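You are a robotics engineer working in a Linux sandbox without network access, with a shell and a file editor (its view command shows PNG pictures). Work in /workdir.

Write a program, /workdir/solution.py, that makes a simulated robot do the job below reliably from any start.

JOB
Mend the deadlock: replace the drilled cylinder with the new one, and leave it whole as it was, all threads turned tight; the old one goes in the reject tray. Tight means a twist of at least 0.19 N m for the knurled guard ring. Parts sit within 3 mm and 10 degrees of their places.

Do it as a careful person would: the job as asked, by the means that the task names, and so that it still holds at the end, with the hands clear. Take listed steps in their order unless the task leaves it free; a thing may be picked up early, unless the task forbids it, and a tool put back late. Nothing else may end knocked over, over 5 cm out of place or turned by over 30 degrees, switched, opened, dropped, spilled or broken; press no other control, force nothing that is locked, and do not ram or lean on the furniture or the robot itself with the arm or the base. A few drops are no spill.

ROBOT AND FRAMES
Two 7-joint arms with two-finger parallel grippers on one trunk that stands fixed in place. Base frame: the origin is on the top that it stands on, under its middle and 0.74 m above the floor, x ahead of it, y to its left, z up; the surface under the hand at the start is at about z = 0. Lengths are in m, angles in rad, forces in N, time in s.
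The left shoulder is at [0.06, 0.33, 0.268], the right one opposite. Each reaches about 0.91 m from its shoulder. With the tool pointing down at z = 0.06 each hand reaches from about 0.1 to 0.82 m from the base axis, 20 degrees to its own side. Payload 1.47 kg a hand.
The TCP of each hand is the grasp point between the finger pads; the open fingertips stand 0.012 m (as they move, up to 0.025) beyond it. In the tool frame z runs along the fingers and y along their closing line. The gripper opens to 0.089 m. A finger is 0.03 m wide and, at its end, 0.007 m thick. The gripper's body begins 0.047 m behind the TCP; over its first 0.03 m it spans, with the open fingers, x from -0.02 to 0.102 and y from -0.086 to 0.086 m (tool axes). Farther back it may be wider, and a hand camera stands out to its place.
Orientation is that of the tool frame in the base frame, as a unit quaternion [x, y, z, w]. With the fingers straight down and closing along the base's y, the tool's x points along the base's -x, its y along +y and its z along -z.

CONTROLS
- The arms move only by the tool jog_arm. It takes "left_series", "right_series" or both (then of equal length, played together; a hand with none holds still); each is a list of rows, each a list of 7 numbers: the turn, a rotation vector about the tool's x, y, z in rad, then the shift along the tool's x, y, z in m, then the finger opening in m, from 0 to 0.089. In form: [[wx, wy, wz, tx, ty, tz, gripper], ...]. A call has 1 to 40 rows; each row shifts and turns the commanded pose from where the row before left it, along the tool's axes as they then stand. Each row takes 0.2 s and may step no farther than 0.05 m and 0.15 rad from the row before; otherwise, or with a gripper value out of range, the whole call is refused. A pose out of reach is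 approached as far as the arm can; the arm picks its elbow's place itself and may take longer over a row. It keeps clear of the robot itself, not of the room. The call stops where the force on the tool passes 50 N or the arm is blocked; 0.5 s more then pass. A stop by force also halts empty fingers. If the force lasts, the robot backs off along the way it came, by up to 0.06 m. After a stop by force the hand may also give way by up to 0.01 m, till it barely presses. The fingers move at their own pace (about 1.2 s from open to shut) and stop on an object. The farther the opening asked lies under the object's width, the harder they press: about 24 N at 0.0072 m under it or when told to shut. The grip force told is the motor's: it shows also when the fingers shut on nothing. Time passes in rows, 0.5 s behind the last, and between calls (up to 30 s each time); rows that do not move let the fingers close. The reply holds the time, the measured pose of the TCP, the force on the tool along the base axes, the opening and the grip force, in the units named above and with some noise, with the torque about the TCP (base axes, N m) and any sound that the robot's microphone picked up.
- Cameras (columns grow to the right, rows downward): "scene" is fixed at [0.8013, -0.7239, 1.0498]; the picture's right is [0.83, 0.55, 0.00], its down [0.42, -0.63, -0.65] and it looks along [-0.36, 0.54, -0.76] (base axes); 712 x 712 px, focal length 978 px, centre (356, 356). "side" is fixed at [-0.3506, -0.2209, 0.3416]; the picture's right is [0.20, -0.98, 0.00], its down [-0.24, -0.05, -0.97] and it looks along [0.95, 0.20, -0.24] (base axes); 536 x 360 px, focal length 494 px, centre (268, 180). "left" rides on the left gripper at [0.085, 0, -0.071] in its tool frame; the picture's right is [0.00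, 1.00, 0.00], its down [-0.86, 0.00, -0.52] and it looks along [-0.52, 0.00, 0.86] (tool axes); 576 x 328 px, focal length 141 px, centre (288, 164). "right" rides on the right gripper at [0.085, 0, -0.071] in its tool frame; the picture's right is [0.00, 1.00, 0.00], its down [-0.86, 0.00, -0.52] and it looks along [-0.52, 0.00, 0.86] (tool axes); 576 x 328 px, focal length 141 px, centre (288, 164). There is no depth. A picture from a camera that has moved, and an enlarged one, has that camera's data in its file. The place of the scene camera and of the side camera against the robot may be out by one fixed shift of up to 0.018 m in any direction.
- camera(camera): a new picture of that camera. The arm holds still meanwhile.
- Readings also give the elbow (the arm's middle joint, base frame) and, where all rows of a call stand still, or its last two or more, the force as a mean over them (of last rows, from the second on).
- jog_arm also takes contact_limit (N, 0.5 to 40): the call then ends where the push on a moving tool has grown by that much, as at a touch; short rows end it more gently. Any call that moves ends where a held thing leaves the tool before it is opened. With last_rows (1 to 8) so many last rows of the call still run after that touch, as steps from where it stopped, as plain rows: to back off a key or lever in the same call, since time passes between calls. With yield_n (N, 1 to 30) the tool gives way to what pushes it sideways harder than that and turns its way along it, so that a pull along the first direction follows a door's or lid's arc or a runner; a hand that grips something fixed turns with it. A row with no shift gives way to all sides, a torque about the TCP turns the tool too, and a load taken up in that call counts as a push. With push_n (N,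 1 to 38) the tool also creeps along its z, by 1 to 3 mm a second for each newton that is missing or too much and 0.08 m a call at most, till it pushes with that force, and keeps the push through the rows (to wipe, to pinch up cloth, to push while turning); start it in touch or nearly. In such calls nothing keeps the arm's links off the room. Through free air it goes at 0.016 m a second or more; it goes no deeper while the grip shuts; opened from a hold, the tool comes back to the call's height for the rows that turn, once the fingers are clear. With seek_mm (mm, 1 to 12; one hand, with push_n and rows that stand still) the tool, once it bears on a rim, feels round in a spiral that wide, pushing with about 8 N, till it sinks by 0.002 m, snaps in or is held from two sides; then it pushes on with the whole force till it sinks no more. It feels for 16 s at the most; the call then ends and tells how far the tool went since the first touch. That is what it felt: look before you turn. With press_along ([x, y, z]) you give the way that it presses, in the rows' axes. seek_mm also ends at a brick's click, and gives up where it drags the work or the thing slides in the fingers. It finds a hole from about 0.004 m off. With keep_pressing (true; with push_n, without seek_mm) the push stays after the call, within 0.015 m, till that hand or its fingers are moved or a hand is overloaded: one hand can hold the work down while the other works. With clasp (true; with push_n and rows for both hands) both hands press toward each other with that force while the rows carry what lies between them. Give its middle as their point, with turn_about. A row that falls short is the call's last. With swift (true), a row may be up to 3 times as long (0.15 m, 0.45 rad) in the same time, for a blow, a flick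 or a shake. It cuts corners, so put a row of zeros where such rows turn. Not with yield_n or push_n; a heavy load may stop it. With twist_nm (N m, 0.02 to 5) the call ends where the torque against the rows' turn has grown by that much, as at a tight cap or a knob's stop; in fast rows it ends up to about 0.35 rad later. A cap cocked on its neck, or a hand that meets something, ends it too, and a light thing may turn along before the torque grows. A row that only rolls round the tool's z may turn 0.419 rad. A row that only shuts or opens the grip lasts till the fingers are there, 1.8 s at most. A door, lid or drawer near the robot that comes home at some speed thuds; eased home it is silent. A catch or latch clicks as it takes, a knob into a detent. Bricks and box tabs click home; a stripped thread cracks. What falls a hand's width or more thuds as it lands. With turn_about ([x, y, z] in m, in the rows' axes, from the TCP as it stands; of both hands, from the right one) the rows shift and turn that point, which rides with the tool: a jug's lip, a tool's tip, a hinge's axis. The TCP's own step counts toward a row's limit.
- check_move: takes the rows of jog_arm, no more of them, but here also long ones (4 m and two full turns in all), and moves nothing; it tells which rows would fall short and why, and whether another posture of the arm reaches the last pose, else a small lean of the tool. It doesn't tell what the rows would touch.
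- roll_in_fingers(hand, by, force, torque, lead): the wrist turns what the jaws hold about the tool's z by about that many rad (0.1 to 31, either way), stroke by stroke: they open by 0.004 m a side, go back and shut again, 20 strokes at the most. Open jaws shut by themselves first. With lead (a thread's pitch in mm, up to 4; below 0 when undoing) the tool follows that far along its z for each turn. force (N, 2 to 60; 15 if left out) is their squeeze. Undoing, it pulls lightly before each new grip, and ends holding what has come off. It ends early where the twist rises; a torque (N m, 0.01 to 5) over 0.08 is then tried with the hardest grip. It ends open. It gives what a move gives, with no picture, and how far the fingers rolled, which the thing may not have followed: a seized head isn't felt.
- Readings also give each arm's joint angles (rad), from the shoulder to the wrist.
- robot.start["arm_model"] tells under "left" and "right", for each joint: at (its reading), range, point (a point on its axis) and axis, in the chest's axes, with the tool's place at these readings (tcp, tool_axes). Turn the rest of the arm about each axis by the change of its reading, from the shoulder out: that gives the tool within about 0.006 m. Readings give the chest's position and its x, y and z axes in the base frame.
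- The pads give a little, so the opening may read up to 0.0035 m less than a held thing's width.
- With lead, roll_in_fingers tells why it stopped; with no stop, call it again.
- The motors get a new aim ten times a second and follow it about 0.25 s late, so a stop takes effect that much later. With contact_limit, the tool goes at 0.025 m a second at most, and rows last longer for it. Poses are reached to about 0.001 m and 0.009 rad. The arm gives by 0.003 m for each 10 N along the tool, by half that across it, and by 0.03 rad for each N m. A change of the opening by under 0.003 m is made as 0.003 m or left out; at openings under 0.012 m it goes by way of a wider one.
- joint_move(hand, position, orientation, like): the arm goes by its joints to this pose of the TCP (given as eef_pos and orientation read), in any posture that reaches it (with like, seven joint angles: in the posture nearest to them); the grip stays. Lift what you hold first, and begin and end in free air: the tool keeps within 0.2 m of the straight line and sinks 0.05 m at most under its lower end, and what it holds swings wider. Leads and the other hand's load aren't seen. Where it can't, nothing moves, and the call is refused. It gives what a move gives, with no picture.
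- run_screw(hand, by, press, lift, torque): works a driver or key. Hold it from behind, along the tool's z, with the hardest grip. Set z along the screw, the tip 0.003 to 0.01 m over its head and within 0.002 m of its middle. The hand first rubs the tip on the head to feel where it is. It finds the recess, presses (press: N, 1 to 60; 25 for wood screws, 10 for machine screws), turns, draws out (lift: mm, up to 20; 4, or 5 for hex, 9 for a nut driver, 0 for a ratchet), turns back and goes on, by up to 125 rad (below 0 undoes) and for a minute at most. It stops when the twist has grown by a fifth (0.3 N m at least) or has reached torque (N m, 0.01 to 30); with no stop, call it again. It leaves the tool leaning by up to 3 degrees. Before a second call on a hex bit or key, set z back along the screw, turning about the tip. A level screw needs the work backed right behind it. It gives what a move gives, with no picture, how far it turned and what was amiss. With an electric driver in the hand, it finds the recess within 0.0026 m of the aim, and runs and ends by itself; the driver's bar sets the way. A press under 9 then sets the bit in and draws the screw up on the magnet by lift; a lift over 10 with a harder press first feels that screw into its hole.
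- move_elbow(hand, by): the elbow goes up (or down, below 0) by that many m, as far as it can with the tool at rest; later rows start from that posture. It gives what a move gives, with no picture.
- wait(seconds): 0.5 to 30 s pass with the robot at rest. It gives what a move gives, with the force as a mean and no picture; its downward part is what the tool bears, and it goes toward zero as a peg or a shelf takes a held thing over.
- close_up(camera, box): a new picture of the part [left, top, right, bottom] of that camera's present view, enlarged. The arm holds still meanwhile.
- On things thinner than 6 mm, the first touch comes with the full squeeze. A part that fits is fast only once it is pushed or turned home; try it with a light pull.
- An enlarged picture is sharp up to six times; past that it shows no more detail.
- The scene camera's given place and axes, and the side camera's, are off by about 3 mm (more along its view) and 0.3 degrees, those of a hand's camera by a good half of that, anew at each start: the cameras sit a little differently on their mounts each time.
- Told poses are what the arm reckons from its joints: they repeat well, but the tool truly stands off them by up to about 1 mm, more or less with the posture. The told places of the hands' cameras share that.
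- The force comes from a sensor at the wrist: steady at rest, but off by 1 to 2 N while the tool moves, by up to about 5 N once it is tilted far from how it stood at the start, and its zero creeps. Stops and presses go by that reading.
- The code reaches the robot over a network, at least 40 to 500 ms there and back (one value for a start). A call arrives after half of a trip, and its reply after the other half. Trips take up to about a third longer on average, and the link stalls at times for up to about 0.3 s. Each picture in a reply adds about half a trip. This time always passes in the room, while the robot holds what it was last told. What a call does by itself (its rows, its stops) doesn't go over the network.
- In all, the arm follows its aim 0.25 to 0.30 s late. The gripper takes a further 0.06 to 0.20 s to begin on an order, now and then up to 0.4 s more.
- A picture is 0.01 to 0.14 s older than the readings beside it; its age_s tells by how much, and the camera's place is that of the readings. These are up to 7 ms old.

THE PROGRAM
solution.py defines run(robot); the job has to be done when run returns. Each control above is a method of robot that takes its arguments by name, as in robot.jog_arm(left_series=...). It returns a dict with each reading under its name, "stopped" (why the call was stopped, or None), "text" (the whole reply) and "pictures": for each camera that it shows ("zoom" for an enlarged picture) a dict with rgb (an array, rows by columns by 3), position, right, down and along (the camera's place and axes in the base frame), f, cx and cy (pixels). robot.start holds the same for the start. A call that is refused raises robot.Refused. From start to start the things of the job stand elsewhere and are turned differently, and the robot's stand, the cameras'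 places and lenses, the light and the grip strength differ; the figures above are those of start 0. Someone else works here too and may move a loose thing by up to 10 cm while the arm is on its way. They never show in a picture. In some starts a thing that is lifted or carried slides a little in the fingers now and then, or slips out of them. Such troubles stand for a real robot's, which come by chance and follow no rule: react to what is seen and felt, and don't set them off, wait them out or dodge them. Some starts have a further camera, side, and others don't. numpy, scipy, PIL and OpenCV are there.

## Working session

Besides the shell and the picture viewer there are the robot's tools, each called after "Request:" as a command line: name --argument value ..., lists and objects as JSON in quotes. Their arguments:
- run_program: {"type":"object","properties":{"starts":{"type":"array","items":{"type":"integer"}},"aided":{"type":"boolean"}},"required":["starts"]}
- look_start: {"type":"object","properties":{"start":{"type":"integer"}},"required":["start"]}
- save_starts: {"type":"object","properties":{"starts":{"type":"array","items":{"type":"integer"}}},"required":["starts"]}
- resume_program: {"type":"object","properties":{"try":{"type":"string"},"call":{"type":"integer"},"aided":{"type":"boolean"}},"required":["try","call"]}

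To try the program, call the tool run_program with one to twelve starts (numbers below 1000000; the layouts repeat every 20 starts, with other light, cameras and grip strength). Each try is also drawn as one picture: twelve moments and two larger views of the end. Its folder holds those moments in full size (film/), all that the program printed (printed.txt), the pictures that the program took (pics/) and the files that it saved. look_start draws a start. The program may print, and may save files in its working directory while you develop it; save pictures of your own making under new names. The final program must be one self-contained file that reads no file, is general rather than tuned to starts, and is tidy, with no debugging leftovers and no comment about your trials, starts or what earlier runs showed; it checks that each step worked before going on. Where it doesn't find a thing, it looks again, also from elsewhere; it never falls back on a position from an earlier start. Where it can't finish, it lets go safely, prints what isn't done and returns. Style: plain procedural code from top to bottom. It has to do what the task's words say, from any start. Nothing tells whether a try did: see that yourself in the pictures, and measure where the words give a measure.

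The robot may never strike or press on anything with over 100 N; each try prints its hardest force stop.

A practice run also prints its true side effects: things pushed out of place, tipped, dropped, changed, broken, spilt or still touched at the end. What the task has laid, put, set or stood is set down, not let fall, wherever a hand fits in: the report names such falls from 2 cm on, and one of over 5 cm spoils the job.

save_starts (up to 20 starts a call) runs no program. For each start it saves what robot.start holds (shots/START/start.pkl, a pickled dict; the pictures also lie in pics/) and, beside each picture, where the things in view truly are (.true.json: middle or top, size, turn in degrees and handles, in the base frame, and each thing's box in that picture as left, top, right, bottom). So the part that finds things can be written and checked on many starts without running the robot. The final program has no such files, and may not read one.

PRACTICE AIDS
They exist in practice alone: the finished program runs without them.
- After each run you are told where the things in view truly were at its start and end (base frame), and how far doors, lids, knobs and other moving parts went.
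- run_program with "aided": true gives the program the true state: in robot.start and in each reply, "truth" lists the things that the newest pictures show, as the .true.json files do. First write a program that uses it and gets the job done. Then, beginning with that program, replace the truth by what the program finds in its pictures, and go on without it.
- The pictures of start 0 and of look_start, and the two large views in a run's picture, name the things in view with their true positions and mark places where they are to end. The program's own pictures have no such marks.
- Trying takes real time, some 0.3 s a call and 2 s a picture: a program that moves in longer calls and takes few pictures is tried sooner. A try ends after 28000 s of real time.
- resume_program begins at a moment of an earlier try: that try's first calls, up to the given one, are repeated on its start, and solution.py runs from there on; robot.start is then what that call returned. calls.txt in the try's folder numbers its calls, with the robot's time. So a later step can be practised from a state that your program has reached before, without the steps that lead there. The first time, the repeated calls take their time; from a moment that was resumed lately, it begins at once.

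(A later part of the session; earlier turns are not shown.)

View /workdir/runs/015_start38/film.png

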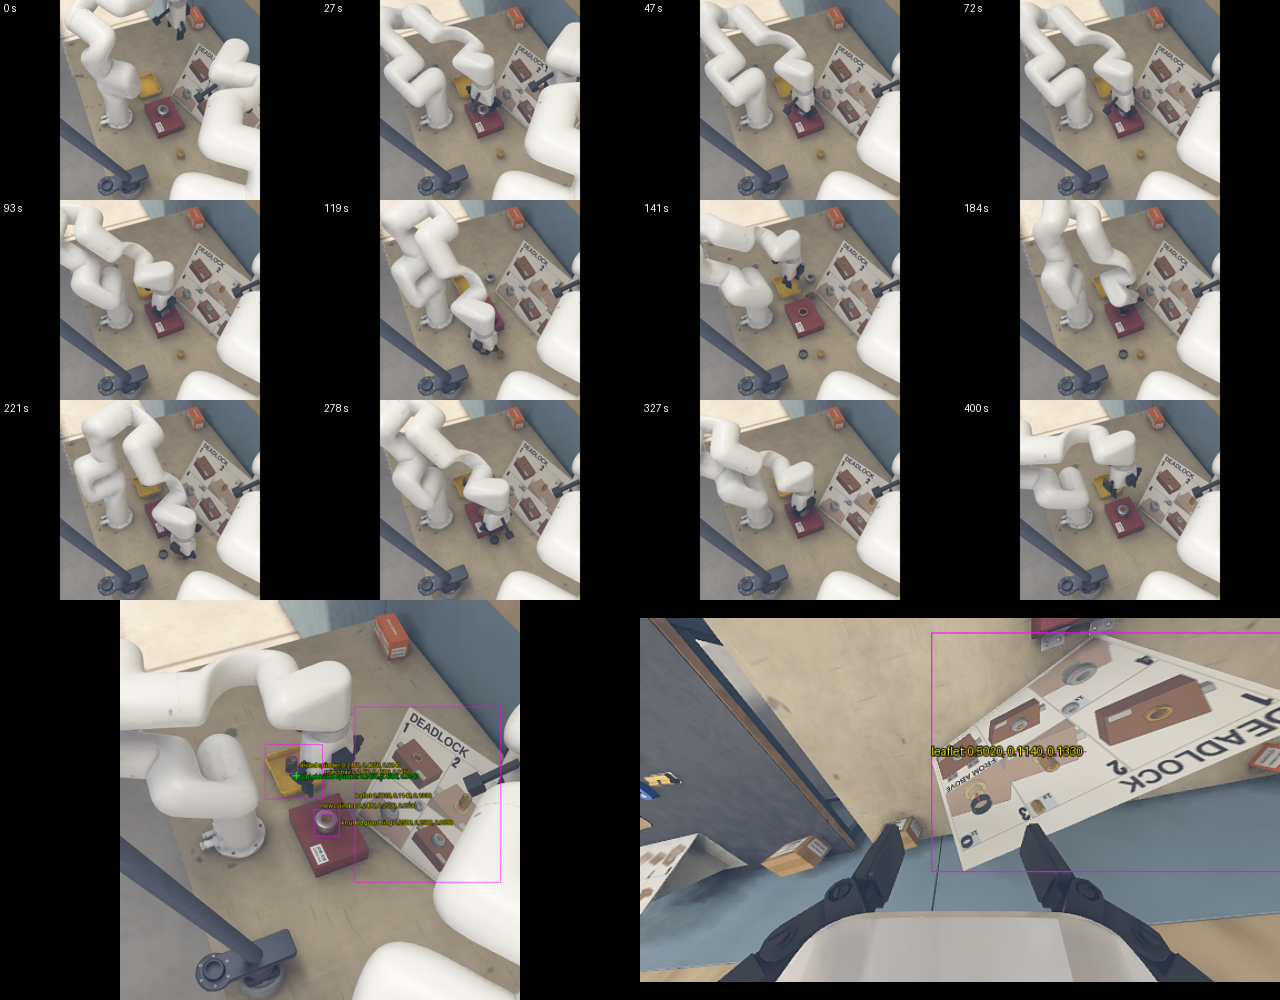

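```bash
cd /workdir; ls; wc -l src/*.py; cat src/b_act.py
```

```text
build.sh
dev
pics
runs
shots
solution.py
src
start0
  274 src/a_see.py
  847 src/b_act.py
   70 src/z_debug.py
 1191 total


# ---------------------------------------------------------------- what stands on the bench

def block(pose, along=(0, 0), across=(0, 0), radius=0.0, top=1.0, rake=0.0):
    """An upright obstacle with a rounded rectangle for its foot; with a rake it leans back."""
    frame = np.r_[at(pose, 0), pose[3:] if along[0] < along[1] else unit(0.0)]
    return SimpleNamespace(frame=frame, sides=np.array([along, across]).T, radius=radius, top=top, rake=rake)


def beside(obstacle, points):
    """How far points are from an obstacle's sides; below zero inside them."""
    flat = local(obstacle.frame, points)[..., :2] - obstacle.rake * points[..., 2:3] * [0, 1]
    out = np.maximum(obstacle.sides[0] - flat, flat - obstacle.sides[1])
    return np.linalg.norm(np.maximum(out, 0), axis=-1) + np.minimum(out.max(-1), 0) - obstacle.radius


def room(obstacle, points):
    side, over = beside(obstacle, points), points[..., 2] - obstacle.top
    return np.hypot(np.maximum(side, 0), np.maximum(over, 0)) + np.minimum(np.maximum(side, over), 0)


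def extent(part, upward):
    """How far a part reaches under its middle when its axis has this upward share."""
    return part.half * np.abs(upward) + part.radius * np.sqrt(np.maximum(1 - upward ** 2, 0))


def case_block():
    return block(S.lock, (-0.075, 0.095), (-0.065, 0.065), top=CASE_TOP)


def tray_block():
    return block(S.tray, (-0.065, 0.065), (-0.055, 0.055), top=0.03)


def tall_obstacles():
    """The leaflet, the post between the arms and the feet of the arms."""
    return [block(S.leaflet, (-0.21, 0.21), (0, 0.2), top=0.27, rake=0.56), block(np.zeros(3), radius=0.08)] + [
        block(foot, radius=0.075, top=0.17) for foot in SHOULDERS.values()]


def low_obstacles(handled):
    """The lock, the walls of the tray and the parts other than the one being handled."""
    found = [case_block(), block(S.lock, radius=0.0225, top=BOSS_TOP),
             block(S.lock, (-0.092, 0), (-0.015, 0.015), top=0.035), block(S.lock, (-0.07, 0.07), (0, 0.09), top=0.01)]
    for edge in (-1, 1):
        found.append(block(S.tray, (-0.064, 0.064), (0.054 * edge,) * 2, radius=0.002, top=0.03))
        found.append(block(S.tray, (0.0635 * edge - 0.001, 0.0635 * edge + 0.001), (-0.055, 0.055), top=0.03))
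    for part in PARTS:
        if part.name != handled.name and part.name in S.where:
            pose = S.where[part.name]
            found.append(block(pose, radius=part.radius, top=pose[2] + extent(part, pose[5])))
    return found + [block(place, radius=0.04, top=0.04) for place in S.taken]


def floor_under(points):
    return np.where(beside(case_block(), points) < 0, CASE_TOP, np.where(beside(tray_block(), points) < 0, TRAY_FLOOR, 0.0))


def plausibility(part, pose):
    """A part that would hang in the air or sit inside the case is more likely a chance pattern of edges."""
    lowest = pose[2] - extent(part, pose[5])
    return 1 if apart(pose, S.lock) < 0.035 or min(abs(lowest), abs(lowest - floor_under(pose))) < 0.007 else 0.55


def on_lock(pose):
    return apart(pose, S.lock) < 0.004 and pose[5] > 0.98


# ---------------------------------------------------------------- moving the arm

def reading(name):
    return S.reply[S.hand + '_' + name]


def tool():
    return np.array(reading('eef_pos')), Rotation.from_quat(reading('orientation')).as_matrix()


def other_hand():
    return 'left' if S.hand == 'right' else 'right'


def heading(points):
    return bearing(points[..., :3] - SHOULDERS[S.hand])


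def reach(points):
    return apart(points, SHOULDERS[S.hand])


def facing(yaw, lean):
    """Tool axes with the camera's side toward the yaw and the closing line level, leaning about that line."""
    side, cos, sin = unit(yaw), np.cos(lean)[..., None], np.sin(lean)[..., None]
    return np.stack([cos * side + sin * UP, np.cross(side, UP), sin * side - cos * UP], -1)


def posture():
    """The tool's place, its yaw counted from the arm's heading (the wrist), and its lean."""
    point, axes = tool()
    joints = reading('joint angles')
    rolled = (joints[6] + joints[4] * np.cos(joints[5])) * np.sign(SHOULDERS[S.hand][1])
    wrist = rolled + wrap(bearing(axes[:, 1]) + np.pi / 2 - heading(point) - rolled)
    return point, wrist, np.arctan2(axes[2, 0], -axes[2, 2])


def arm_shape(points, yaws, leans):
    """For poses of the tool, with the elbow up: the span from shoulder to wrist, the wrist's bend and its last joint."""
    axes = facing(yaws, leans)
    along, forearm = axes[..., 2], unit(heading(points))
    for _ in range(5):
        offset = normal(forearm - (forearm * along).sum(-1, keepdims=True) * along)
        centre = points - 0.247 * along - 0.076 * offset - SHOULDERS[S.hand] - 0.268 * UP
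        span = np.linalg.norm(centre, axis=-1, keepdims=True)
        pitch = np.arccos(centre[..., 2:] / span) + np.arccos(np.minimum((span ** 2 + 0.0347) / (0.7024 * span), 1)) + 0.2225
        forearm = np.sin(pitch) * unit(bearing(centre)) + np.cos(pitch) * UP
    wrists = wrap(yaws - heading(points))
    last = np.arctan2((offset * axes[..., 1]).sum(-1), (offset * axes[..., 0]).sum(-1))
    return span[..., 0], np.arccos((forearm * along).sum(-1)), wrists + wrap(last - wrists)


def gripping(part):
    return reading('gripper_force') > 5 and -0.006 < reading('grip_width') - 2 * part.radius < 0.005


def jog(rows, **options):
    """Plays rows of turn and shift; returns why they were stopped, if they were."""
    rows = [[float(value) for value in row] + [S.gap] for row in rows]
    for k in range(0, len(rows), 40):
        S.reply = S.robot.jog_arm(**{S.hand + '_series': rows[k:k + 40]}, **options)
        if S.held and not gripping(S.held):
            part = S.held
            let_go_of(part)
            raise Setback(f'the {part.name} slipped out of the fingers')
        if S.reply['stopped']:
            return S.reply['stopped']
    return None


def follow(stations, step=0.045, **options):
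    """Goes through poses of the tool. Only a move that feels for contact may end short of the last one."""
    point, axes = tool()
    rows = []
    for goal, goal_axes in stations:
        turn = Rotation.from_matrix(axes.T @ goal_axes).as_rotvec()
        count = int(max(np.linalg.norm(goal - point) / step, np.linalg.norm(turn) / 0.148)) + 1
        for _ in range(count):
            rows.append(np.r_[turn, axes.T @ (goal - point)] / count)
            axes = axes @ Rotation.from_rotvec(turn / count).as_matrix()
        point = goal
    stopped = jog(rows, **options)
    if not (stopped and options) and (stopped or np.linalg.norm(tool()[0] - point) > 0.006):
        S.balked.append((point, bearing(axes[:, 0])))
        raise Setback(f'the arm fell short ({stopped or "out of reach"})')
    return stopped


def rise(height, **options):
    point, wrist, lean = posture()
    if height > point[2] + 0.001:
        return follow([(at(point, height), facing(heading(point) + wrist, lean))], 0.02, **options)
    return None


def lower(point, axes, force):
    return follow([(point, axes)], 0.005, contact_limit=force)


def carrying_height(point, axes):
    """The least height of the tool at this place that keeps its load clear of everything under it."""
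    offset, axis = axes @ S.hold[:3], axes @ S.hold[3:]
    tops = [thing.top + 0.016 - max(beside(thing, point + offset) - 0.04, 0) for thing in low_obstacles(S.held)]
    return max(tops + [0.046]) + extent(S.held, axis[2]) - offset[2] + 0.1 * max(abs(axes[2, 0]) - 0.35, 0)


def travel(goal, wrist, lean=0.0):
    """Swings the arm about its shoulder to a place; the hand turns only while upright, and a load rides over what is there."""
    if reading('elbow')[2] < 0.4:
        S.reply = S.robot.move_elbow(hand=S.hand, by=0.15)
    point, first_wrist, first_lean = posture()
    first = np.array([heading(point), reach(point), point[2], first_wrist, first_lean])
    last = np.array([first[0] + wrap(heading(goal) - first[0]), reach(goal), goal[2], wrist, lean])
    corners = [first, last]
    if max(abs(first_lean), abs(lean)) > 0.08 and abs(wrist - first_wrist) > 0.15:
        corners[1:1] = [np.r_[end[0], max(end[1], NEAREST), end[2:4], 0] for end in corners]
    stations = []
    for start, end in zip(corners, corners[1:]):
        change = end - start
        length = np.linalg.norm([change[0] * (start[1] + end[1]) / 2, change[1], 0 if S.held else change[2]])
        count = int(max(length / (0.022 if S.held else 0.036), abs(change[3]) / 0.14, np.hypot(change[0] + change[3], change[4]) / 0.14)) + 1
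        for k in range(1, count + 1):
            swing, radius, height, turn, tilt = start + change * k / count
            place, axes = SHOULDERS[S.hand] + radius * unit(swing), facing(swing + turn, tilt)
            stations.append((at(place, carrying_height(place, axes) if S.held else height), axes))
    follow(stations)


def roll(angle, rate, sink=0.0, **options):
    """Turns the tool about its own axis, anticlockwise from above, by so much a row."""
    count = int(abs(angle) / rate) + 1
    return jog([[0, 0, -angle / count, 0, 0, sink / count]] * count, **options)


def fingers(gap):
    S.gap = gap
    jog([[0] * 6])


def make_room(point):
    """Swings the idle arm aside if its hand is near this place, and no farther along the bench than it must."""
    working, S.hand = S.hand, other_hand()
    try:
        here, wrist, _ = posture()
        if apart(here, point) < 0.245:
            swings = np.arange(0, 1.2, 0.02)
            arc = SHOULDERS[S.hand] + max(reach(here), 0.5) * unit(heading(here) + swings * np.sign(SHOULDERS[S.hand][1]))
            crowding = np.maximum(0.27 - apart(arc, point), 0) + np.maximum(0.27 - apart(arc, S.lock), 0)
            straying = np.maximum(apart(arc, S.lock) - max(apart(here, S.lock), 0.36), 0)
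            aside = at(arc[np.argmin(crowding + 3 * straying + 0.001 * swings)], 0.36)
            if np.linalg.norm(aside - here) > 0.015:
                S.gap = 0.089
                rise(0.34)
                travel(aside, wrist)
    finally:
        S.hand = working


# ---------------------------------------------------------------- choosing how the hand stands

def awkwardness(part, points, yaws, leans):
    """A cost for each way to hold a part: nearness to obstacles, the limits of the arm, leaning and turning."""
    wide = part.gap / 2
    pairs = [(0.008, wide + 0.004, part.tips - 0.007, 0.007), (-0.008, wide + 0.004, part.tips - 0.007, 0.007),
             (0, wide + 0.008, -0.008, 0.016), (0, wide + 0.022, -0.038, 0.018), (0, 0.06, -0.072, 0.026)]
    balls = np.array(pairs + [(x, -y, z, r) for x, y, z, r in pairs] + [(0.085, 0, -0.071, 0.028), (0, 0, -0.1, 0.04)]
                     + [(0, 0, z, 0.06) for z in (-0.19, -0.25, -0.31)])
    axes = facing(yaws, leans)
    middles = points[:, None] + balls[:, :3] @ axes.transpose(0, 2, 1)
    over_bench = middles[..., 2] + 0.015 * (balls[:, 2] > -0.02)
    gaps = np.stack([room(thing, middles) for thing in low_obstacles(part) + tall_obstacles()] + [over_bench]) - balls[:, 3]
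    cost = (np.maximum(1 - gaps / 0.015, 0) ** 2).sum((0, 2)) + BLOCKED * (gaps.min((0, 2)) < 0)
    for place, yaw in S.balked:
        cost += BLOCKED * (apart(place, points) < 0.025) * (np.abs(wrap(yaws - yaw)) < 0.3)
    wrists = wrap(yaws - heading(points))
    beyond = np.abs(wrists) > WRIST_RANGE
    for lift, share in ((0, 1), (0.09, 1), (0.09, 0.65), (0.09, 0.3)):
        span, bend, last = arm_shape(points + lift * UP, yaws, share * leans)
        beyond |= (bend < 0.25) | (np.abs(last) > 2.85) | (share == 1) & ((span < 0.138) | (span > 0.625))
    return cost + BEYOND * beyond + 3 * np.abs(leans) + 0.1 * np.abs(wrists - posture()[1])


def combinations(*choices):
    picks = np.indices([len(choice) for choice in choices]).reshape(len(choices), -1)
    return [np.asarray(choice)[pick] for choice, pick in zip(choices, picks)]


def plan_grip(part, pose, goal):
    """Place, yaw and lean of the tool for a grip that lets a part go on to its goal, and how awkward that grip is."""
    middle, axis = pose[:3], pose[3:]
    upright, seated = abs(axis[2]) > 0.99, on_lock(pose)
    yaws = heading(middle) + np.arange(-23, 24) / 10 if upright else bearing(axis) + np.array([0, np.pi])
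    yaws, leans, offsets = combinations(yaws, [0.0] if seated else np.arange(-6, 10) / 10, [0.0] if seated else [0, -0.005, 0.005])
    over_floor = middle[2] - (BOSS_TOP if apart(middle, S.lock) < 0.01 else floor_under(middle))
    depths = np.maximum(part.depth if upright else 0.012, part.tips + (0.0025 + 0.015 * np.abs(np.sin(leans)) - over_floor) / np.cos(leans))
    points = middle - depths[:, None] * facing(yaws, leans)[..., 2] + offsets[:, None] * unit(yaws)
    hindrance = awkwardness(part, points, yaws, leans)
    cost = hindrance + 3 * (offsets != 0)
    if goal == 'lock':
        righted = leans + np.clip(np.arctan2(unit(yaws) @ axis, axis[2]), -np.pi / 2, np.pi / 2)
        cost += 12 * np.maximum(np.abs(righted - np.clip(righted, *LEAN_RANGE)) - 0.1, 0)
        if axis[2] > 0.99:
            final_yaws = yaws + bearing(S.lock[3:]) - S.turn[part.name] if part.name in S.turn else heading(S.lock)
            cost += 10 * ((np.abs(wrap(final_yaws - heading(S.lock))) > WRIST_RANGE - 0.1) | (leans != 0))
    best = np.argmin(cost)
    return points[best], yaws[best], leans[best], hindrance[best]


def held_tilt():
    """The lean of the tool at which the held part is upright."""
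    return np.arctan2(S.hold[3], -S.hold[5])


def plan_release(part, goal):
    """Place, yaw and lean of the tool for setting the held part down in the tray or on a clear piece of bench."""
    tilt = held_tilt()
    if goal == 'tray':
        places, leans = disc(S.tray, 0.021, 0.01), np.arange(-12, 19) / 20
    else:
        places, leans = disc(S.lock, 0.27, 0.025), np.unique(np.clip(tilt + np.arange(-2, 3) * np.pi / 2, *LEAN_RANGE))
        free = np.min([beside(thing, places) for thing in low_obstacles(part) + tall_obstacles() + [tray_block()]], 0)
        free = np.minimum(free, np.minimum(reach(places) - 0.18, apart(places, np.array(S.reply[other_hand() + '_eef_pos'])) - 0.15))
        places = places[free >= min(0.07, np.sort(free)[-10])]
    places, wrists, leans = combinations(places, np.arange(-11, 12) / 5, leans)
    yaws, tilts = heading(places) + wrists, wrap(tilt - leans)
    points = places + (floor_under(places) + extent(part, np.cos(tilts)))[:, None] * UP - facing(yaws, leans) @ S.hold[:3]
    cost = awkwardness(part, points, yaws, leans)
    if goal == 'tray':
        cost += 5 * apart(places, S.tray)
    else:
        quarters = np.round(tilts / (np.pi / 2))
        rocking = np.abs(tilts - quarters * np.pi / 2)
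        cost += 8 * apart(places, S.lock) + 10 * np.maximum(np.abs(reach(places) - 0.42) - 0.1, 0)
        cost += 30 * rocking ** 2 + 50 * (rocking > 0.4) + 15 * np.abs(quarters)
< truncated lines 317-501 >
...part.half - pose[2]
        if abs(error) > 0.005:
            return False
        pose[:3] += (pose[:3] - view.position) * error / (pose[2] - view.position[2])
    if part is NEW:
        turn = keyway_turn(view, pose[:3] + NEW.half * UP)
        if turn is None:
            return False
        S.turn[NEW.name] = turn
    S.where[part.name] = pose
    return True


def study(part):
    """Three close looks, for a part that may have fallen over; True if it is about where it was expected."""
    guess = S.where[part.name]
    views = look_around(guess, 0.04)
    guesses = np.vstack([guess, resting_poses(part, disc(guess, 0.018, 0.003), True)])
    pose, score = fit(part, guesses, views, tumbling, 0.003, 0.0004, 6, plausibility)
    if score < 0.35 or not right_colour(part, pose, views):
        return False
    if part is NEW:
        pose = keyway_end(pose, views)
        turn = keyway_turn(views[-1], pose[:3] + NEW.half * pose[3:])
        S.turn[NEW.name] = turn or 0.0
    elif part is not RING and pose[5] < 0:
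        pose[3:] *= -1
    S.where[part.name] = pose
    return True


def locate(part, goal):
    """Measures where a part is now; if it is not where it was, searches ever farther."""
    last, wrong = S.where.get(part.name, S.lock), []
    if part.name in S.where and not any(apart(last, pose) < 0.005 for pose in S.vacant):
        if glance(part, goal) if last[5] > 0.98 else study(part):
            return
    for middle, radius in ((last, 0.14), (last, 0.24), (S.lock, 0.36)):
        views = look_around(middle, radius)
        for _ in range(2):
            pose, score = spot_part(part, views, middle, radius, wrong)
            if score < 0.25:
                break
            S.where[part.name] = pose
            if (abs(pose[5]) > 0.9 and glance(part, goal)) or study(part):
                return
            wrong.append(pose)
    raise Unfinished(f'the {part.name} was not found')


def check_hold(part):
    """Measures how the part sits in the fingers, where it may have slid; returns by how much that was news."""
    point, axes = tool()
    middle, axis = point + axes @ S.hold[:3], axes @ S.hold[3:]
    view = close_view(middle + 0.4 * part.half * axis, part.radius + 0.014)
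    slides = [middle + x * axes[:, 0] + z * axes[:, 2] for x in np.arange(-5, 6) * 0.0015 for z in np.arange(-3, 9) * 0.0015]
    across = np.cross(axes[:, 1], axis)
    shifting = [shift(axes[:, 0]), shift(axes[:, 1]), shift(2 * normal(middle - view.position))]
    pose, score = fit(part, poses_of(slides, axis), [view], lambda _: shifting, 0.0015, 0.0002)
    tilted, tilted_score = fit(part, poses_of(slides, normal(axis + np.outer(np.arange(-4, 5) * 0.08, across))), [view],
                               lambda _: shifting + [np.r_[-40 * part.half * across, 40 * across]], 0.0015, 0.0002)
    if tilted_score > score + 0.06:
        pose, score = tilted, tilted_score
    if score < 0.35:
        return 0.0
    news = np.linalg.norm(pose[:3] - middle) + part.half * np.linalg.norm(pose[3:] - axis)
    S.hold = np.r_[axes.T @ (pose[:3] - point), axes.T @ pose[3:]]
    turn = keyway_turn(view, pose[:3] + NEW.half * pose[3:]) if part is NEW and pose[5] > 0.98 else None
    if turn is not None:
        news += part.radius * abs(wrap(turn - bearing(axes[:, 1]) - S.hold_turn))
        S.hold_turn = turn - bearing(axes[:, 1])
    return news


# ---------------------------------------------------------------- handling the parts

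def take_hold_of(part, pose):
    point, axes = tool()
    S.held, S.hold = part, np.r_[axes.T @ (pose[:3] - point), axes.T @ pose[3:]] * [1, 0, 1, 1, 0, 1]
    S.hold_turn, S.vacant = S.turn.get(part.name, 0.0) - bearing(axes[:, 1]), []


def let_go_of(part):
    """Notes where a part that has left the fingers is to be expected."""
    point, axes = tool()
    middle, axis = point + axes @ S.hold[:3], axes @ S.hold[3:]
    axis = UP * np.sign(axis[2]) if abs(axis[2]) > 0.7 else normal(axis * [1, 1, 0])
    height = part.seat if apart(middle, S.lock) < 0.004 else floor_under(middle) + extent(part, axis[2])
    S.held, S.where[part.name] = None, np.r_[at(middle, height), axis]
    if part.name in S.turn:
        S.turn[part.name] = S.hold_turn + bearing(axes[:, 1])


def release(part):
    let_go_of(part)
    fingers(part.gap)
    rise(HOVER)


def grip_ring(wrist):
    """Takes a fresh grip on the guard ring, centred on the lock, with the wrist wound to this angle."""
    if reading('gripper_force') > 5:
        fingers(0.072)
    S.gap = 0.072
    roll(wrist - posture()[1], 0.4)
    if lower(at(S.lock, 0.073), facing(heading(S.lock) + wrist, 0.0), 8):
        raise Setback('the fingers met something on their way round the guard ring')
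    fingers(2 * RING.radius - 0.015)
    if not gripping(RING):
        raise Setback('the fingers did not find the guard ring')


def unscrew():
    """Undoes the guard ring stroke by stroke, till a light pull lifts it."""
    for _ in range(10):
        grip_ring(-WRIST_RANGE)
        roll(2 * WRIST_RANGE, 0.2)
        point = tool()[0]
        if not rise(point[2] + 0.006, contact_limit=8) and gripping(RING):
            return take_hold_of(RING, np.r_[tool()[0] - RING.depth * UP, UP])
    raise Unfinished('the guard ring does not come off')


def tighten():
    """Turns the guard ring on in small steps till it keeps bearing well over the twist asked; returns the most it bore."""
    grip_ring(WRIST_RANGE)
    twists = [0.0, 0.0]
    for _ in range(45):
        roll(-0.03, 0.04)
        twists = sorted(twists + [reading('wrist_torque')[2]])
        if twists[-3] > 1.6 * TIGHT or twists[-1] > 2.4 * TIGHT:
            break
    return twists[-1]


def screw_down():
    """Runs the guard ring down its thread stroke by stroke and tightens it; returns the twist that it bore."""
    for _ in range(10):
        grip_ring(WRIST_RANGE)
        if roll(-2 * WRIST_RANGE, 0.14, 0.0016, twist_nm=0.14):
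            twist = tighten()
            if twist > 1.5 * TIGHT:
                fingers(0.072)
                rise(HOVER)
                return twist
    raise Setback('the guard ring does not take its thread')


def grip(part, goal):
    """Grips a part by its round sides; one that lies hemmed in is pinched as a plain lump, any way that the fingers fit."""
    pose = S.where[part.name]
    point, yaw, lean, hindrance = plan_grip(part, pose, goal)
    if hindrance > BLOCKED and abs(pose[5]) <= 0.99:
        span = np.hypot(part.radius, part.half)
        part = SimpleNamespace(name=part.name, radius=span, half=extent(part, pose[5]), depth=0.0, tips=0.025, gap=2 * span + 0.014)
        pose = np.r_[pose[:3], UP]
        point, yaw, lean, hindrance = plan_grip(part, pose, 'bench')
    if hindrance > BEYOND and not on_lock(pose):
        raise Unfinished(f'the {part.name} is out of reach')
    S.gap = part.gap
    travel(at(point, max(HOVER, point[2] + 0.03)), wrap(yaw - heading(point)), lean)
    if lower(point, facing(yaw, lean), 6) and tool()[0][2] > point[2] + 0.004:
        S.balked += [(point, yaw), (point, yaw + np.pi)]
        raise Setback(f'the fingers met something on their way to the {part.name}')
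    fingers(2 * part.radius - 0.015 if part in PARTS else 0.0)
    if part not in PARTS:
        part.radius = max(reading('grip_width'), 0.015) / 2
    if not gripping(part):
        if reading('grip_width') < 2 * part.radius - 0.012 and not on_lock(pose):
            S.vacant.append(pose)
        raise Setback(f'the fingers did not find the {part.name}')
    take_hold_of(part, pose)


def pick(part, goal):
    seated = on_lock(S.where[part.name])
    if seated and part is RING:
        unscrew()
    else:
        grip(part, goal)
    if rise(carrying_height(*tool()), **({'contact_limit': 20} if seated else {})):
        release(S.held)
        raise Setback(f'the {part.name} is stuck')


def set_down(part, goal):
    """Lowers the held part till it touches the floor of the tray, or a clear piece of bench, and lets go.

    An early touch means that the place is taken, unless it comes as early at the next: then the part hangs low.
    """
    for _ in range(3):
        point, yaw, lean = plan_release(part, goal)
        travel(point, wrap(yaw - heading(point)), lean)
        if goal != 'tray':
            break
        before = S.tray
        if not spot_tray([wide_view()], S.tray, 0.14):
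            set_down(part, 'bench')
            find_tray()
            raise Setback('the reject tray was not where it had been')
        if apart(S.tray, before) < 0.01:
            break
    if part in PARTS:
        check_hold(part)
    axes = facing(yaw, lean)
    offset, axis = axes @ S.hold[:3], axes @ S.hold[3:]
    point[2] = floor_under(point + offset) + extent(part, axis[2]) - offset[2]
    for force in (3, 6):
        lower(point - 0.005 * UP, axes, force)
        early = tool()[0][2] - point[2]
        if early < (0.003 if force == 3 else 0.011) or S.taken and abs(early - S.taken[-1][2]) < 0.004:
            return release(part)
    S.taken.append(at(point + offset, early))
    raise Setback(f'something lay under the {part.name}')


def line_up(part, twist):
    """Carries the held part over the lock; returns the tool's pose that seats it, or None if this grip will not do."""
    news = np.inf
    for looks in range(4):
        yaw = bearing(S.lock[3:]) + twist - S.hold_turn + np.pi / 2 if part.name in S.turn else heading(S.lock) + posture()[1]
        axes = facing(yaw, held_tilt())
        point = at(S.lock, part.seat) - axes @ S.hold[:3]
        if abs(held_tilt()) > 0.07 or abs(wrap(yaw - heading(point))) > WRIST_RANGE + 0.2:
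            return None
        if news > 0.0015 and looks < 3:
            travel(point, wrap(yaw - heading(point)), held_tilt())
            news = check_hold(part)
    return point, axes


def insert(part):
    """Lowers the held part onto the lock, feeling for the way in if it catches; failing that, sets it down for a new grip."""
    for twist in (0.0, 0.08, -0.08):
        seated = line_up(part, twist)
        if seated is None:
            break
        point, axes = seated
        low_enough = point[2] + (0.007 if part is RING else 0.0035)
        follow([(at(point, carrying_height(point, axes) - 0.008), axes)], 0.005)
        lower(point - 0.003 * UP, axes, 5)
        if tool()[0][2] > low_enough:
            jog([[0] * 6] * 10, push_n=10, seek_mm=3)
        if tool()[0][2] <= low_enough:
            return release(part)
        print(f'the {part.name} did not go on')
        rise(carrying_height(*tool()))
    set_down(part, 'bench')


def arrived(part, goal):
    pose = S.where[part.name]
    if goal == 'lock':
        keyed = part is not NEW or abs(wrap(S.turn[NEW.name] - bearing(S.lock[3:]))) < np.radians(9)
        return on_lock(pose) and keyed and pose[2] < part.seat + (0.012 if part is RING else 0.004)
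    if goal == 'tray' and pose[2] < 0.032 and not spot_tray([wide_view()], S.tray, 0.14):
        find_tray()
    return pose[2] < 0.032 and (beside(tray_block(), pose[:3]) < 0) == (goal == 'tray')


def recover(setback):
    """Gets the hand clear after a setback; what it holds, it keeps."""
    print(f'{setback}; trying again')
    try:
        if not S.held:
            fingers(min(max(reading('grip_width') + 0.016, S.gap), 0.089))
        rise(carrying_height(*tool()) if S.held else HOVER + 0.01)
    except Setback:
        point, axes = tool()
        jog([np.r_[0, 0, 0, 0.02 * normal(SHOULDERS[S.hand] + [0.4, 0, 0.25] - point) @ axes]] * 3)


def bring(part, goal):
    """Takes a part to the 'bench', the 'tray' or the 'lock', till a look shows it there."""
    for _ in range(20):
        try:
            if not S.held:
                locate(part, goal)
                if arrived(part, goal):
                    return
                pick(part, goal)
            if goal == 'lock' and S.held is part:
                insert(part)
            else:
                set_down(S.held, 'tray' if goal == 'tray' else 'bench')
        except Setback as setback:
            recover(setback)
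    raise Unfinished(f'the {part.name} could not be brought to the {goal}')


# ---------------------------------------------------------------- the job

def survey():
    """Finds the lock and what stands round it, and makes sure of the new cylinder before anything is undone."""
    views = find_lock()
    S.bench_tint = np.median(yellowness(views, disc(S.lock, 0.25, 0.01)))
    find_leaflet(views)
    if not spot_tray(views, S.lock, 0.36):
        find_tray()
    make_room(S.tray)
    pose, score = spot_part(NEW, views, S.lock, 0.36, [])
    if score > 0.25:
        S.where[NEW.name] = pose
    calibrate()
    for part in (RING, COLLAR, OLD):
        S.where[part.name] = np.r_[at(S.lock, part.seat), UP]
    S.turn[COLLAR.name] = bearing(S.lock[3:])
    locate(NEW, 'bench')


def fit_guard_ring():
    for _ in range(3):
        bring(RING, 'lock')
        try:
            twist = screw_down()
            locate(RING, 'lock')
            if on_lock(S.where[RING.name]) and S.where[RING.name][2] < RING.seat + 0.0018:
                print(f'the guard ring is home and bore {twist:.2f} N m')
                return
        except Setback as setback:
            recover(setback)
        bring(RING, 'bench')
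    raise Unfinished('the guard ring does not go home')


def clear_off():
    """Sets down whatever is still held and lifts the open hand away."""
    for attempt in range(4):
        try:
            if S.held and attempt < 2:
                set_down(S.held, 'bench')
            elif S.held:
                point, axes = tool()
                jog([np.r_[0, 0, 0, -0.005 * axes[2]]] * int(point[2] / 0.005), contact_limit=5)
                let_go_of(S.held)
            fingers(min(reading('grip_width') + 0.02, 0.089))
            rise(0.22)
            return
        except (Setback, Unfinished) as trouble:
            recover(trouble)


def run(robot):
    vars(S).update(robot=robot, reply=robot.start, hand='left', gap=0.089, held=None, camera_error=np.zeros(3),
                   lock=None, tray=None, leaflet=None, where={}, turn={}, taken=[], vacant=[], balked=[])
    steps = [('find the lock and its parts', survey),
             ('take the guard ring off', lambda: bring(RING, 'bench')),
             ('take the collar off', lambda: bring(COLLAR, 'bench')),
             ('put the drilled cylinder in the reject tray', lambda: bring(OLD, 'tray')),
             ('put the new cylinder in', lambda: bring(NEW, 'lock')),
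             ('put the collar back', lambda: bring(COLLAR, 'lock')),
             ('screw the guard ring tight', fit_guard_ring)]
    try:
        while steps:
            steps[0][1]()
            steps.pop(0)
        print('the deadlock is mended')
    except (Setback, Unfinished, robot.Refused) as trouble:
        print(f'{trouble}; not done: ' + ', '.join(name for name, _ in steps))
    clear_off()
```

```bash
cd /workdir; sed -n 315,503p src/b_act.py
```

```text
    view = make_view(picture)
    view.position = view.position + tool()[1] @ S.camera_error
    return view


def wide_view():
    return hand_view(S.robot.camera(camera=S.hand)['pictures'][S.hand])


def close_view(middle, radius):
    """An enlarged picture of what lies within a radius of a point."""
    point, axes = tool()
    first, size = S.robot.start['pictures'][S.hand], S.robot.start['pictures'][S.hand]['rgb'].shape[1::-1]
    moved = axes @ Rotation.from_quat(S.robot.start[S.hand + '_orientation']).as_matrix().T
    camera = SimpleNamespace(f=first['f'], cx=first['cx'], cy=first['cy'], **{key: moved @ first[key] for key in ('right', 'down', 'along')},
                             position=point + moved @ (np.array(first['position']) - S.robot.start[S.hand + '_eef_pos']))
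    half = max(camera.f * radius / np.linalg.norm(middle[:3] - camera.position), 27)
    pixel = np.clip(project(camera, middle[:3]), 27, np.array(size) - 27)
    box = np.r_[np.maximum(pixel - half, 0), np.minimum(pixel + half, size)]
    return hand_view(S.robot.close_up(camera=S.hand, box=[int(value) for value in box])['pictures']['zoom'])


def look_around(middle, radius):
    """Three views of a region from a clear place above it, a third of a turn apart."""
    stands = disc(at(middle, 0), 0.3, 0.01)
    crowded = np.abs(reach(stands) - 0.41) > (0.205 if apart(middle, S.lock) < 0.01 else 0.17)
    if S.leaflet is not None:
        crowded |= np.min([beside(thing, stands) for thing in tall_obstacles()], 0) < 0.07
    stand = at(stands[np.argmin(apart(stands, middle) + crowded)], max(HOVER, 0.095 + 0.62 * radius))
    make_room(stand)
    S.gap = 0.089
    rise(min(stand[2], 0.31))
    views = []
    for wrist in np.array([2.1, 0, -2.1]) * (1 if posture()[1] > 0 else -1):
        travel(stand, wrist)
        views.append(wide_view() if radius > 0.25 else close_view(middle, radius + 0.015))
    return views


def find_lock():
    """Finds the case from afar, takes the nearer arm over it and measures it from there; returns those views."""
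    views = [make_view(picture) for picture in S.robot.start['pictures'].values()]
    every_way = unit(np.arange(0, 2 * np.pi, 0.1))
    for attempt in range(4):
        places = red_patches(views)
        if places:
            guesses = poses_of(disc(places[0], 0.07, 0.008), every_way)
            S.lock = max((fit(CASE, guesses, [view], turning(0.08), 0.008, 0.002, 2) for view in views), key=lambda found: found[1])[0]
            S.hand = min(SHOULDERS, key=lambda hand: apart(S.lock, SHOULDERS[hand]))
        else:
            S.hand = other_hand()
            S.lock = np.r_[at(tool()[0], 0), unit(0.0)]
        rise(0.31)
        close = look_around(S.lock, 0.33)
        S.lock, score = fit(CASE, poses_of(disc(S.lock, 0.05, 0.006), every_way), close, turning(0.08), 0.006, 0.0015)
        if score > 0.4:
            return close
        views = close + [make_view(S.robot.camera(camera='scene')['pictures']['scene'])]
    raise Unfinished('the lock was not found')


def find_leaflet(views):
    """The leaflet stands behind the lock; if it is not made out, that whole side is kept clear."""
    behind = np.cross(UP, S.lock[3:])
    guesses = poses_of(disc(S.lock[:3] + 0.17 * behind, 0.2, 0.012), unit(bearing(S.lock[3:]) + np.arange(-0.6, 0.61, 0.06)))
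    pose, score = fit(LEAFLET, guesses, views, turning(0.2), 0.012, 0.002)
    S.leaflet = pose if score > 0.25 else np.r_[S.lock[:3] + 0.1 * behind, S.lock[3:]]


def spot_tray(views, middle, radius):
    places = disc(at(middle, 0), radius, 0.007)
    places = places[yellowness(views, places + TRAY_FLOOR * UP) > S.bench_tint + 0.15]
    pose, score = fit(TRAY, poses_of(places, unit(np.arange(0, np.pi, 0.1))), views, turning(0.06), 0.007, 0.0015)
    if score > 0.3:
        S.tray = pose
    return score > 0.3


def find_tray():
    """Looks for the tray from above its last place, then ever farther about the lock."""
    for middle, radius in ((S.lock if S.tray is None else S.tray, 0.24), (S.lock, 0.4)):
        if spot_tray(look_around(middle, radius), middle, radius):
            return
    raise Unfinished('the reject tray was not found')


def calibrate():
    """Views of the guard ring from three sides give the lock's axis and the true place of the camera on the hand."""
    equations, places = [], []
    for wrist in np.array([2.1, 0, -2.1]) * np.sign(posture()[1]):
        travel(at(S.lock, HOVER - 0.005), wrist)
        view = close_view(at(S.lock, 0.068), 0.036)
        pose, score = fit(RING, poses_of(disc(at(S.lock, RING.seat), 0.01, 0.0015), UP), [view], standing(view), 0.0015, 0.0002)
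        if score > 0.4:
            equations.append(np.hstack([np.eye(3)[:, :2], -tool()[1]]))
            places.append(pose[:3] - RING.seat * UP)
    if len(places) < 2:
        raise Unfinished('the guard ring was not made out on the lock')
    solution = np.linalg.lstsq(np.vstack(equations), np.hstack(places), rcond=None)[0]
    S.lock[:2], S.camera_error = solution[:2], S.camera_error + solution[2:]


def brassiness(part, pose, views):
    """How much yellower than the bench a part looks just inside its outline."""
    edges = [outline(part, pose[None], view.position)[0][0] for view in views]
    tints = [yellowness([view], 0.75 * edge + 0.25 * edge.mean(0)) for view, edge in zip(views, edges)]
    return np.percentile(tints, 70) - S.bench_tint


def right_colour(part, pose, views):
    """Away from the lock, the two cylinders are told apart by the brass of the new one."""
    return part in (RING, COLLAR) or on_lock(pose) or (brassiness(part, pose, views) > 0.13) == (part is NEW)


def keyway_turn(view, top):
    """How the new cylinder with its top at this point is turned; None if it shows no keyway."""
    pose, score = fit(KEY_FACE, poses_of(top, unit(np.arange(0, 2 * np.pi, 0.08))), [view], turning(0.007), 0.0005, 0.0002, 2)
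    return bearing(pose[3:]) if score > 0.3 else None


def keyway_end(pose, views):
    """The pose of the new cylinder with its axis toward the end that bears the dark keyway."""
    if abs(pose[5]) > 0.9:
        pose = np.r_[pose[:3], pose[3:] * np.sign(pose[5])]
        return pose if keyway_turn(views[-1], pose[:3] + NEW.half * pose[3:]) is not None else pose * [1, 1, 1, -1, -1, -1]
    across = normal(np.cross(pose[3:], UP))
    spread = disc(np.zeros(3), 0.011, 0.0004) @ np.array([across, np.cross(pose[3:], across), pose[3:]])
    marks = []
    for axis in (pose[3:], -pose[3:]):
        view = max(views, key=lambda one: normal(one.position - pose[:3]) @ axis)
        shades = sample(view.colour, project(view, pose[:3] + NEW.half * axis + spread))[:, 0]
        marks.append(np.median(shades) - np.percentile(shades, 1.5))
    return np.r_[pose[:3], pose[3:] * (1 if marks[0] > marks[1] else -1)]


def resting_poses(part, places, fallen):
    """The ways in which a part can stand, and if it has fallen also lie, at these places."""
    floors = places * [1, 1, 0] + floor_under(places)[:, None] * UP
    poses = [poses_of(floors + part.half * UP, UP)]
    if fallen:
        poses.append(poses_of(floors + part.radius * UP, unit(np.arange(0, 2 * np.pi if part is RING else np.pi, np.pi / 8))))
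        poses.append(poses_of(floors[:len(floors) if part is RING else 0] + part.half * UP, -UP))
    if len(places) and apart(places, S.lock).min() < 0.01:
        poses.append(poses_of([at(S.lock, part.seat + lift) for lift in np.arange(0, 0.027, 0.002)], UP))
    return np.vstack(poses)


def spot_part(part, views, middle, radius, wrong):
    """The likeliest pose of a part in these views, leaving out places that were tried in vain."""
    places = disc(at(middle, 0), radius, 0.004)
    others = [S.where[other.name] for other in PARTS if other is not part and other.name in S.where]
    for pose in wrong + S.vacant + [pose for pose in others if not on_lock(pose) and not wrong]:
        places = places[apart(places, pose) > 0.015]
    places = places[np.min([beside(thing, places) for thing in tall_obstacles()], 0) > -0.02]
    if part is NEW:
        places = places[yellowness(views, places + (floor_under(places) + 0.017)[:, None] * UP) > S.bench_tint + 0.08]
    return fit(part, resting_poses(part, places, part.name in S.where), views, tumbling, 0.004, 0.0008, 10, plausibility)


def glance(part, goal):
    """One close look from where the grip would begin; True if the part stands upright about where it was expected."""
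    guess = S.where[part.name]
    point, yaw, lean, hindrance = plan_grip(part, guess, goal)
    if hindrance > BEYOND:
        return study(part)
    make_room(point)
    S.gap = 0.089
    travel(at(point, max(HOVER, point[2] + 0.03)), wrap(yaw - heading(point)), lean)
    view = close_view(guess, 0.05)
    pose, score = fit(part, resting_poses(part, disc(guess, 0.025, 0.002), False), [view], standing(view), 0.002, 0.0003)
    if score < 0.43 or not right_colour(part, pose, [view]):
        return False
    if not on_lock(pose):
        error = floor_under(pose) + part.half - pose[2]
        if abs(error) > 0.005:
            return False
        pose[:3] += (pose[:3] - view.position) * error / (pose[2] - view.position[2])
    if part is NEW:
        turn = keyway_turn(view, pose[:3] + NEW.half * UP)
        if turn is None:
            return False
        S.turn[NEW.name] = turn
    S.where[part.name] = pose
    return True


def study(part):
    """Three close looks, for a part that may have fallen over; True if it is about where it was expected."""
    guess = S.where[part.name]
```

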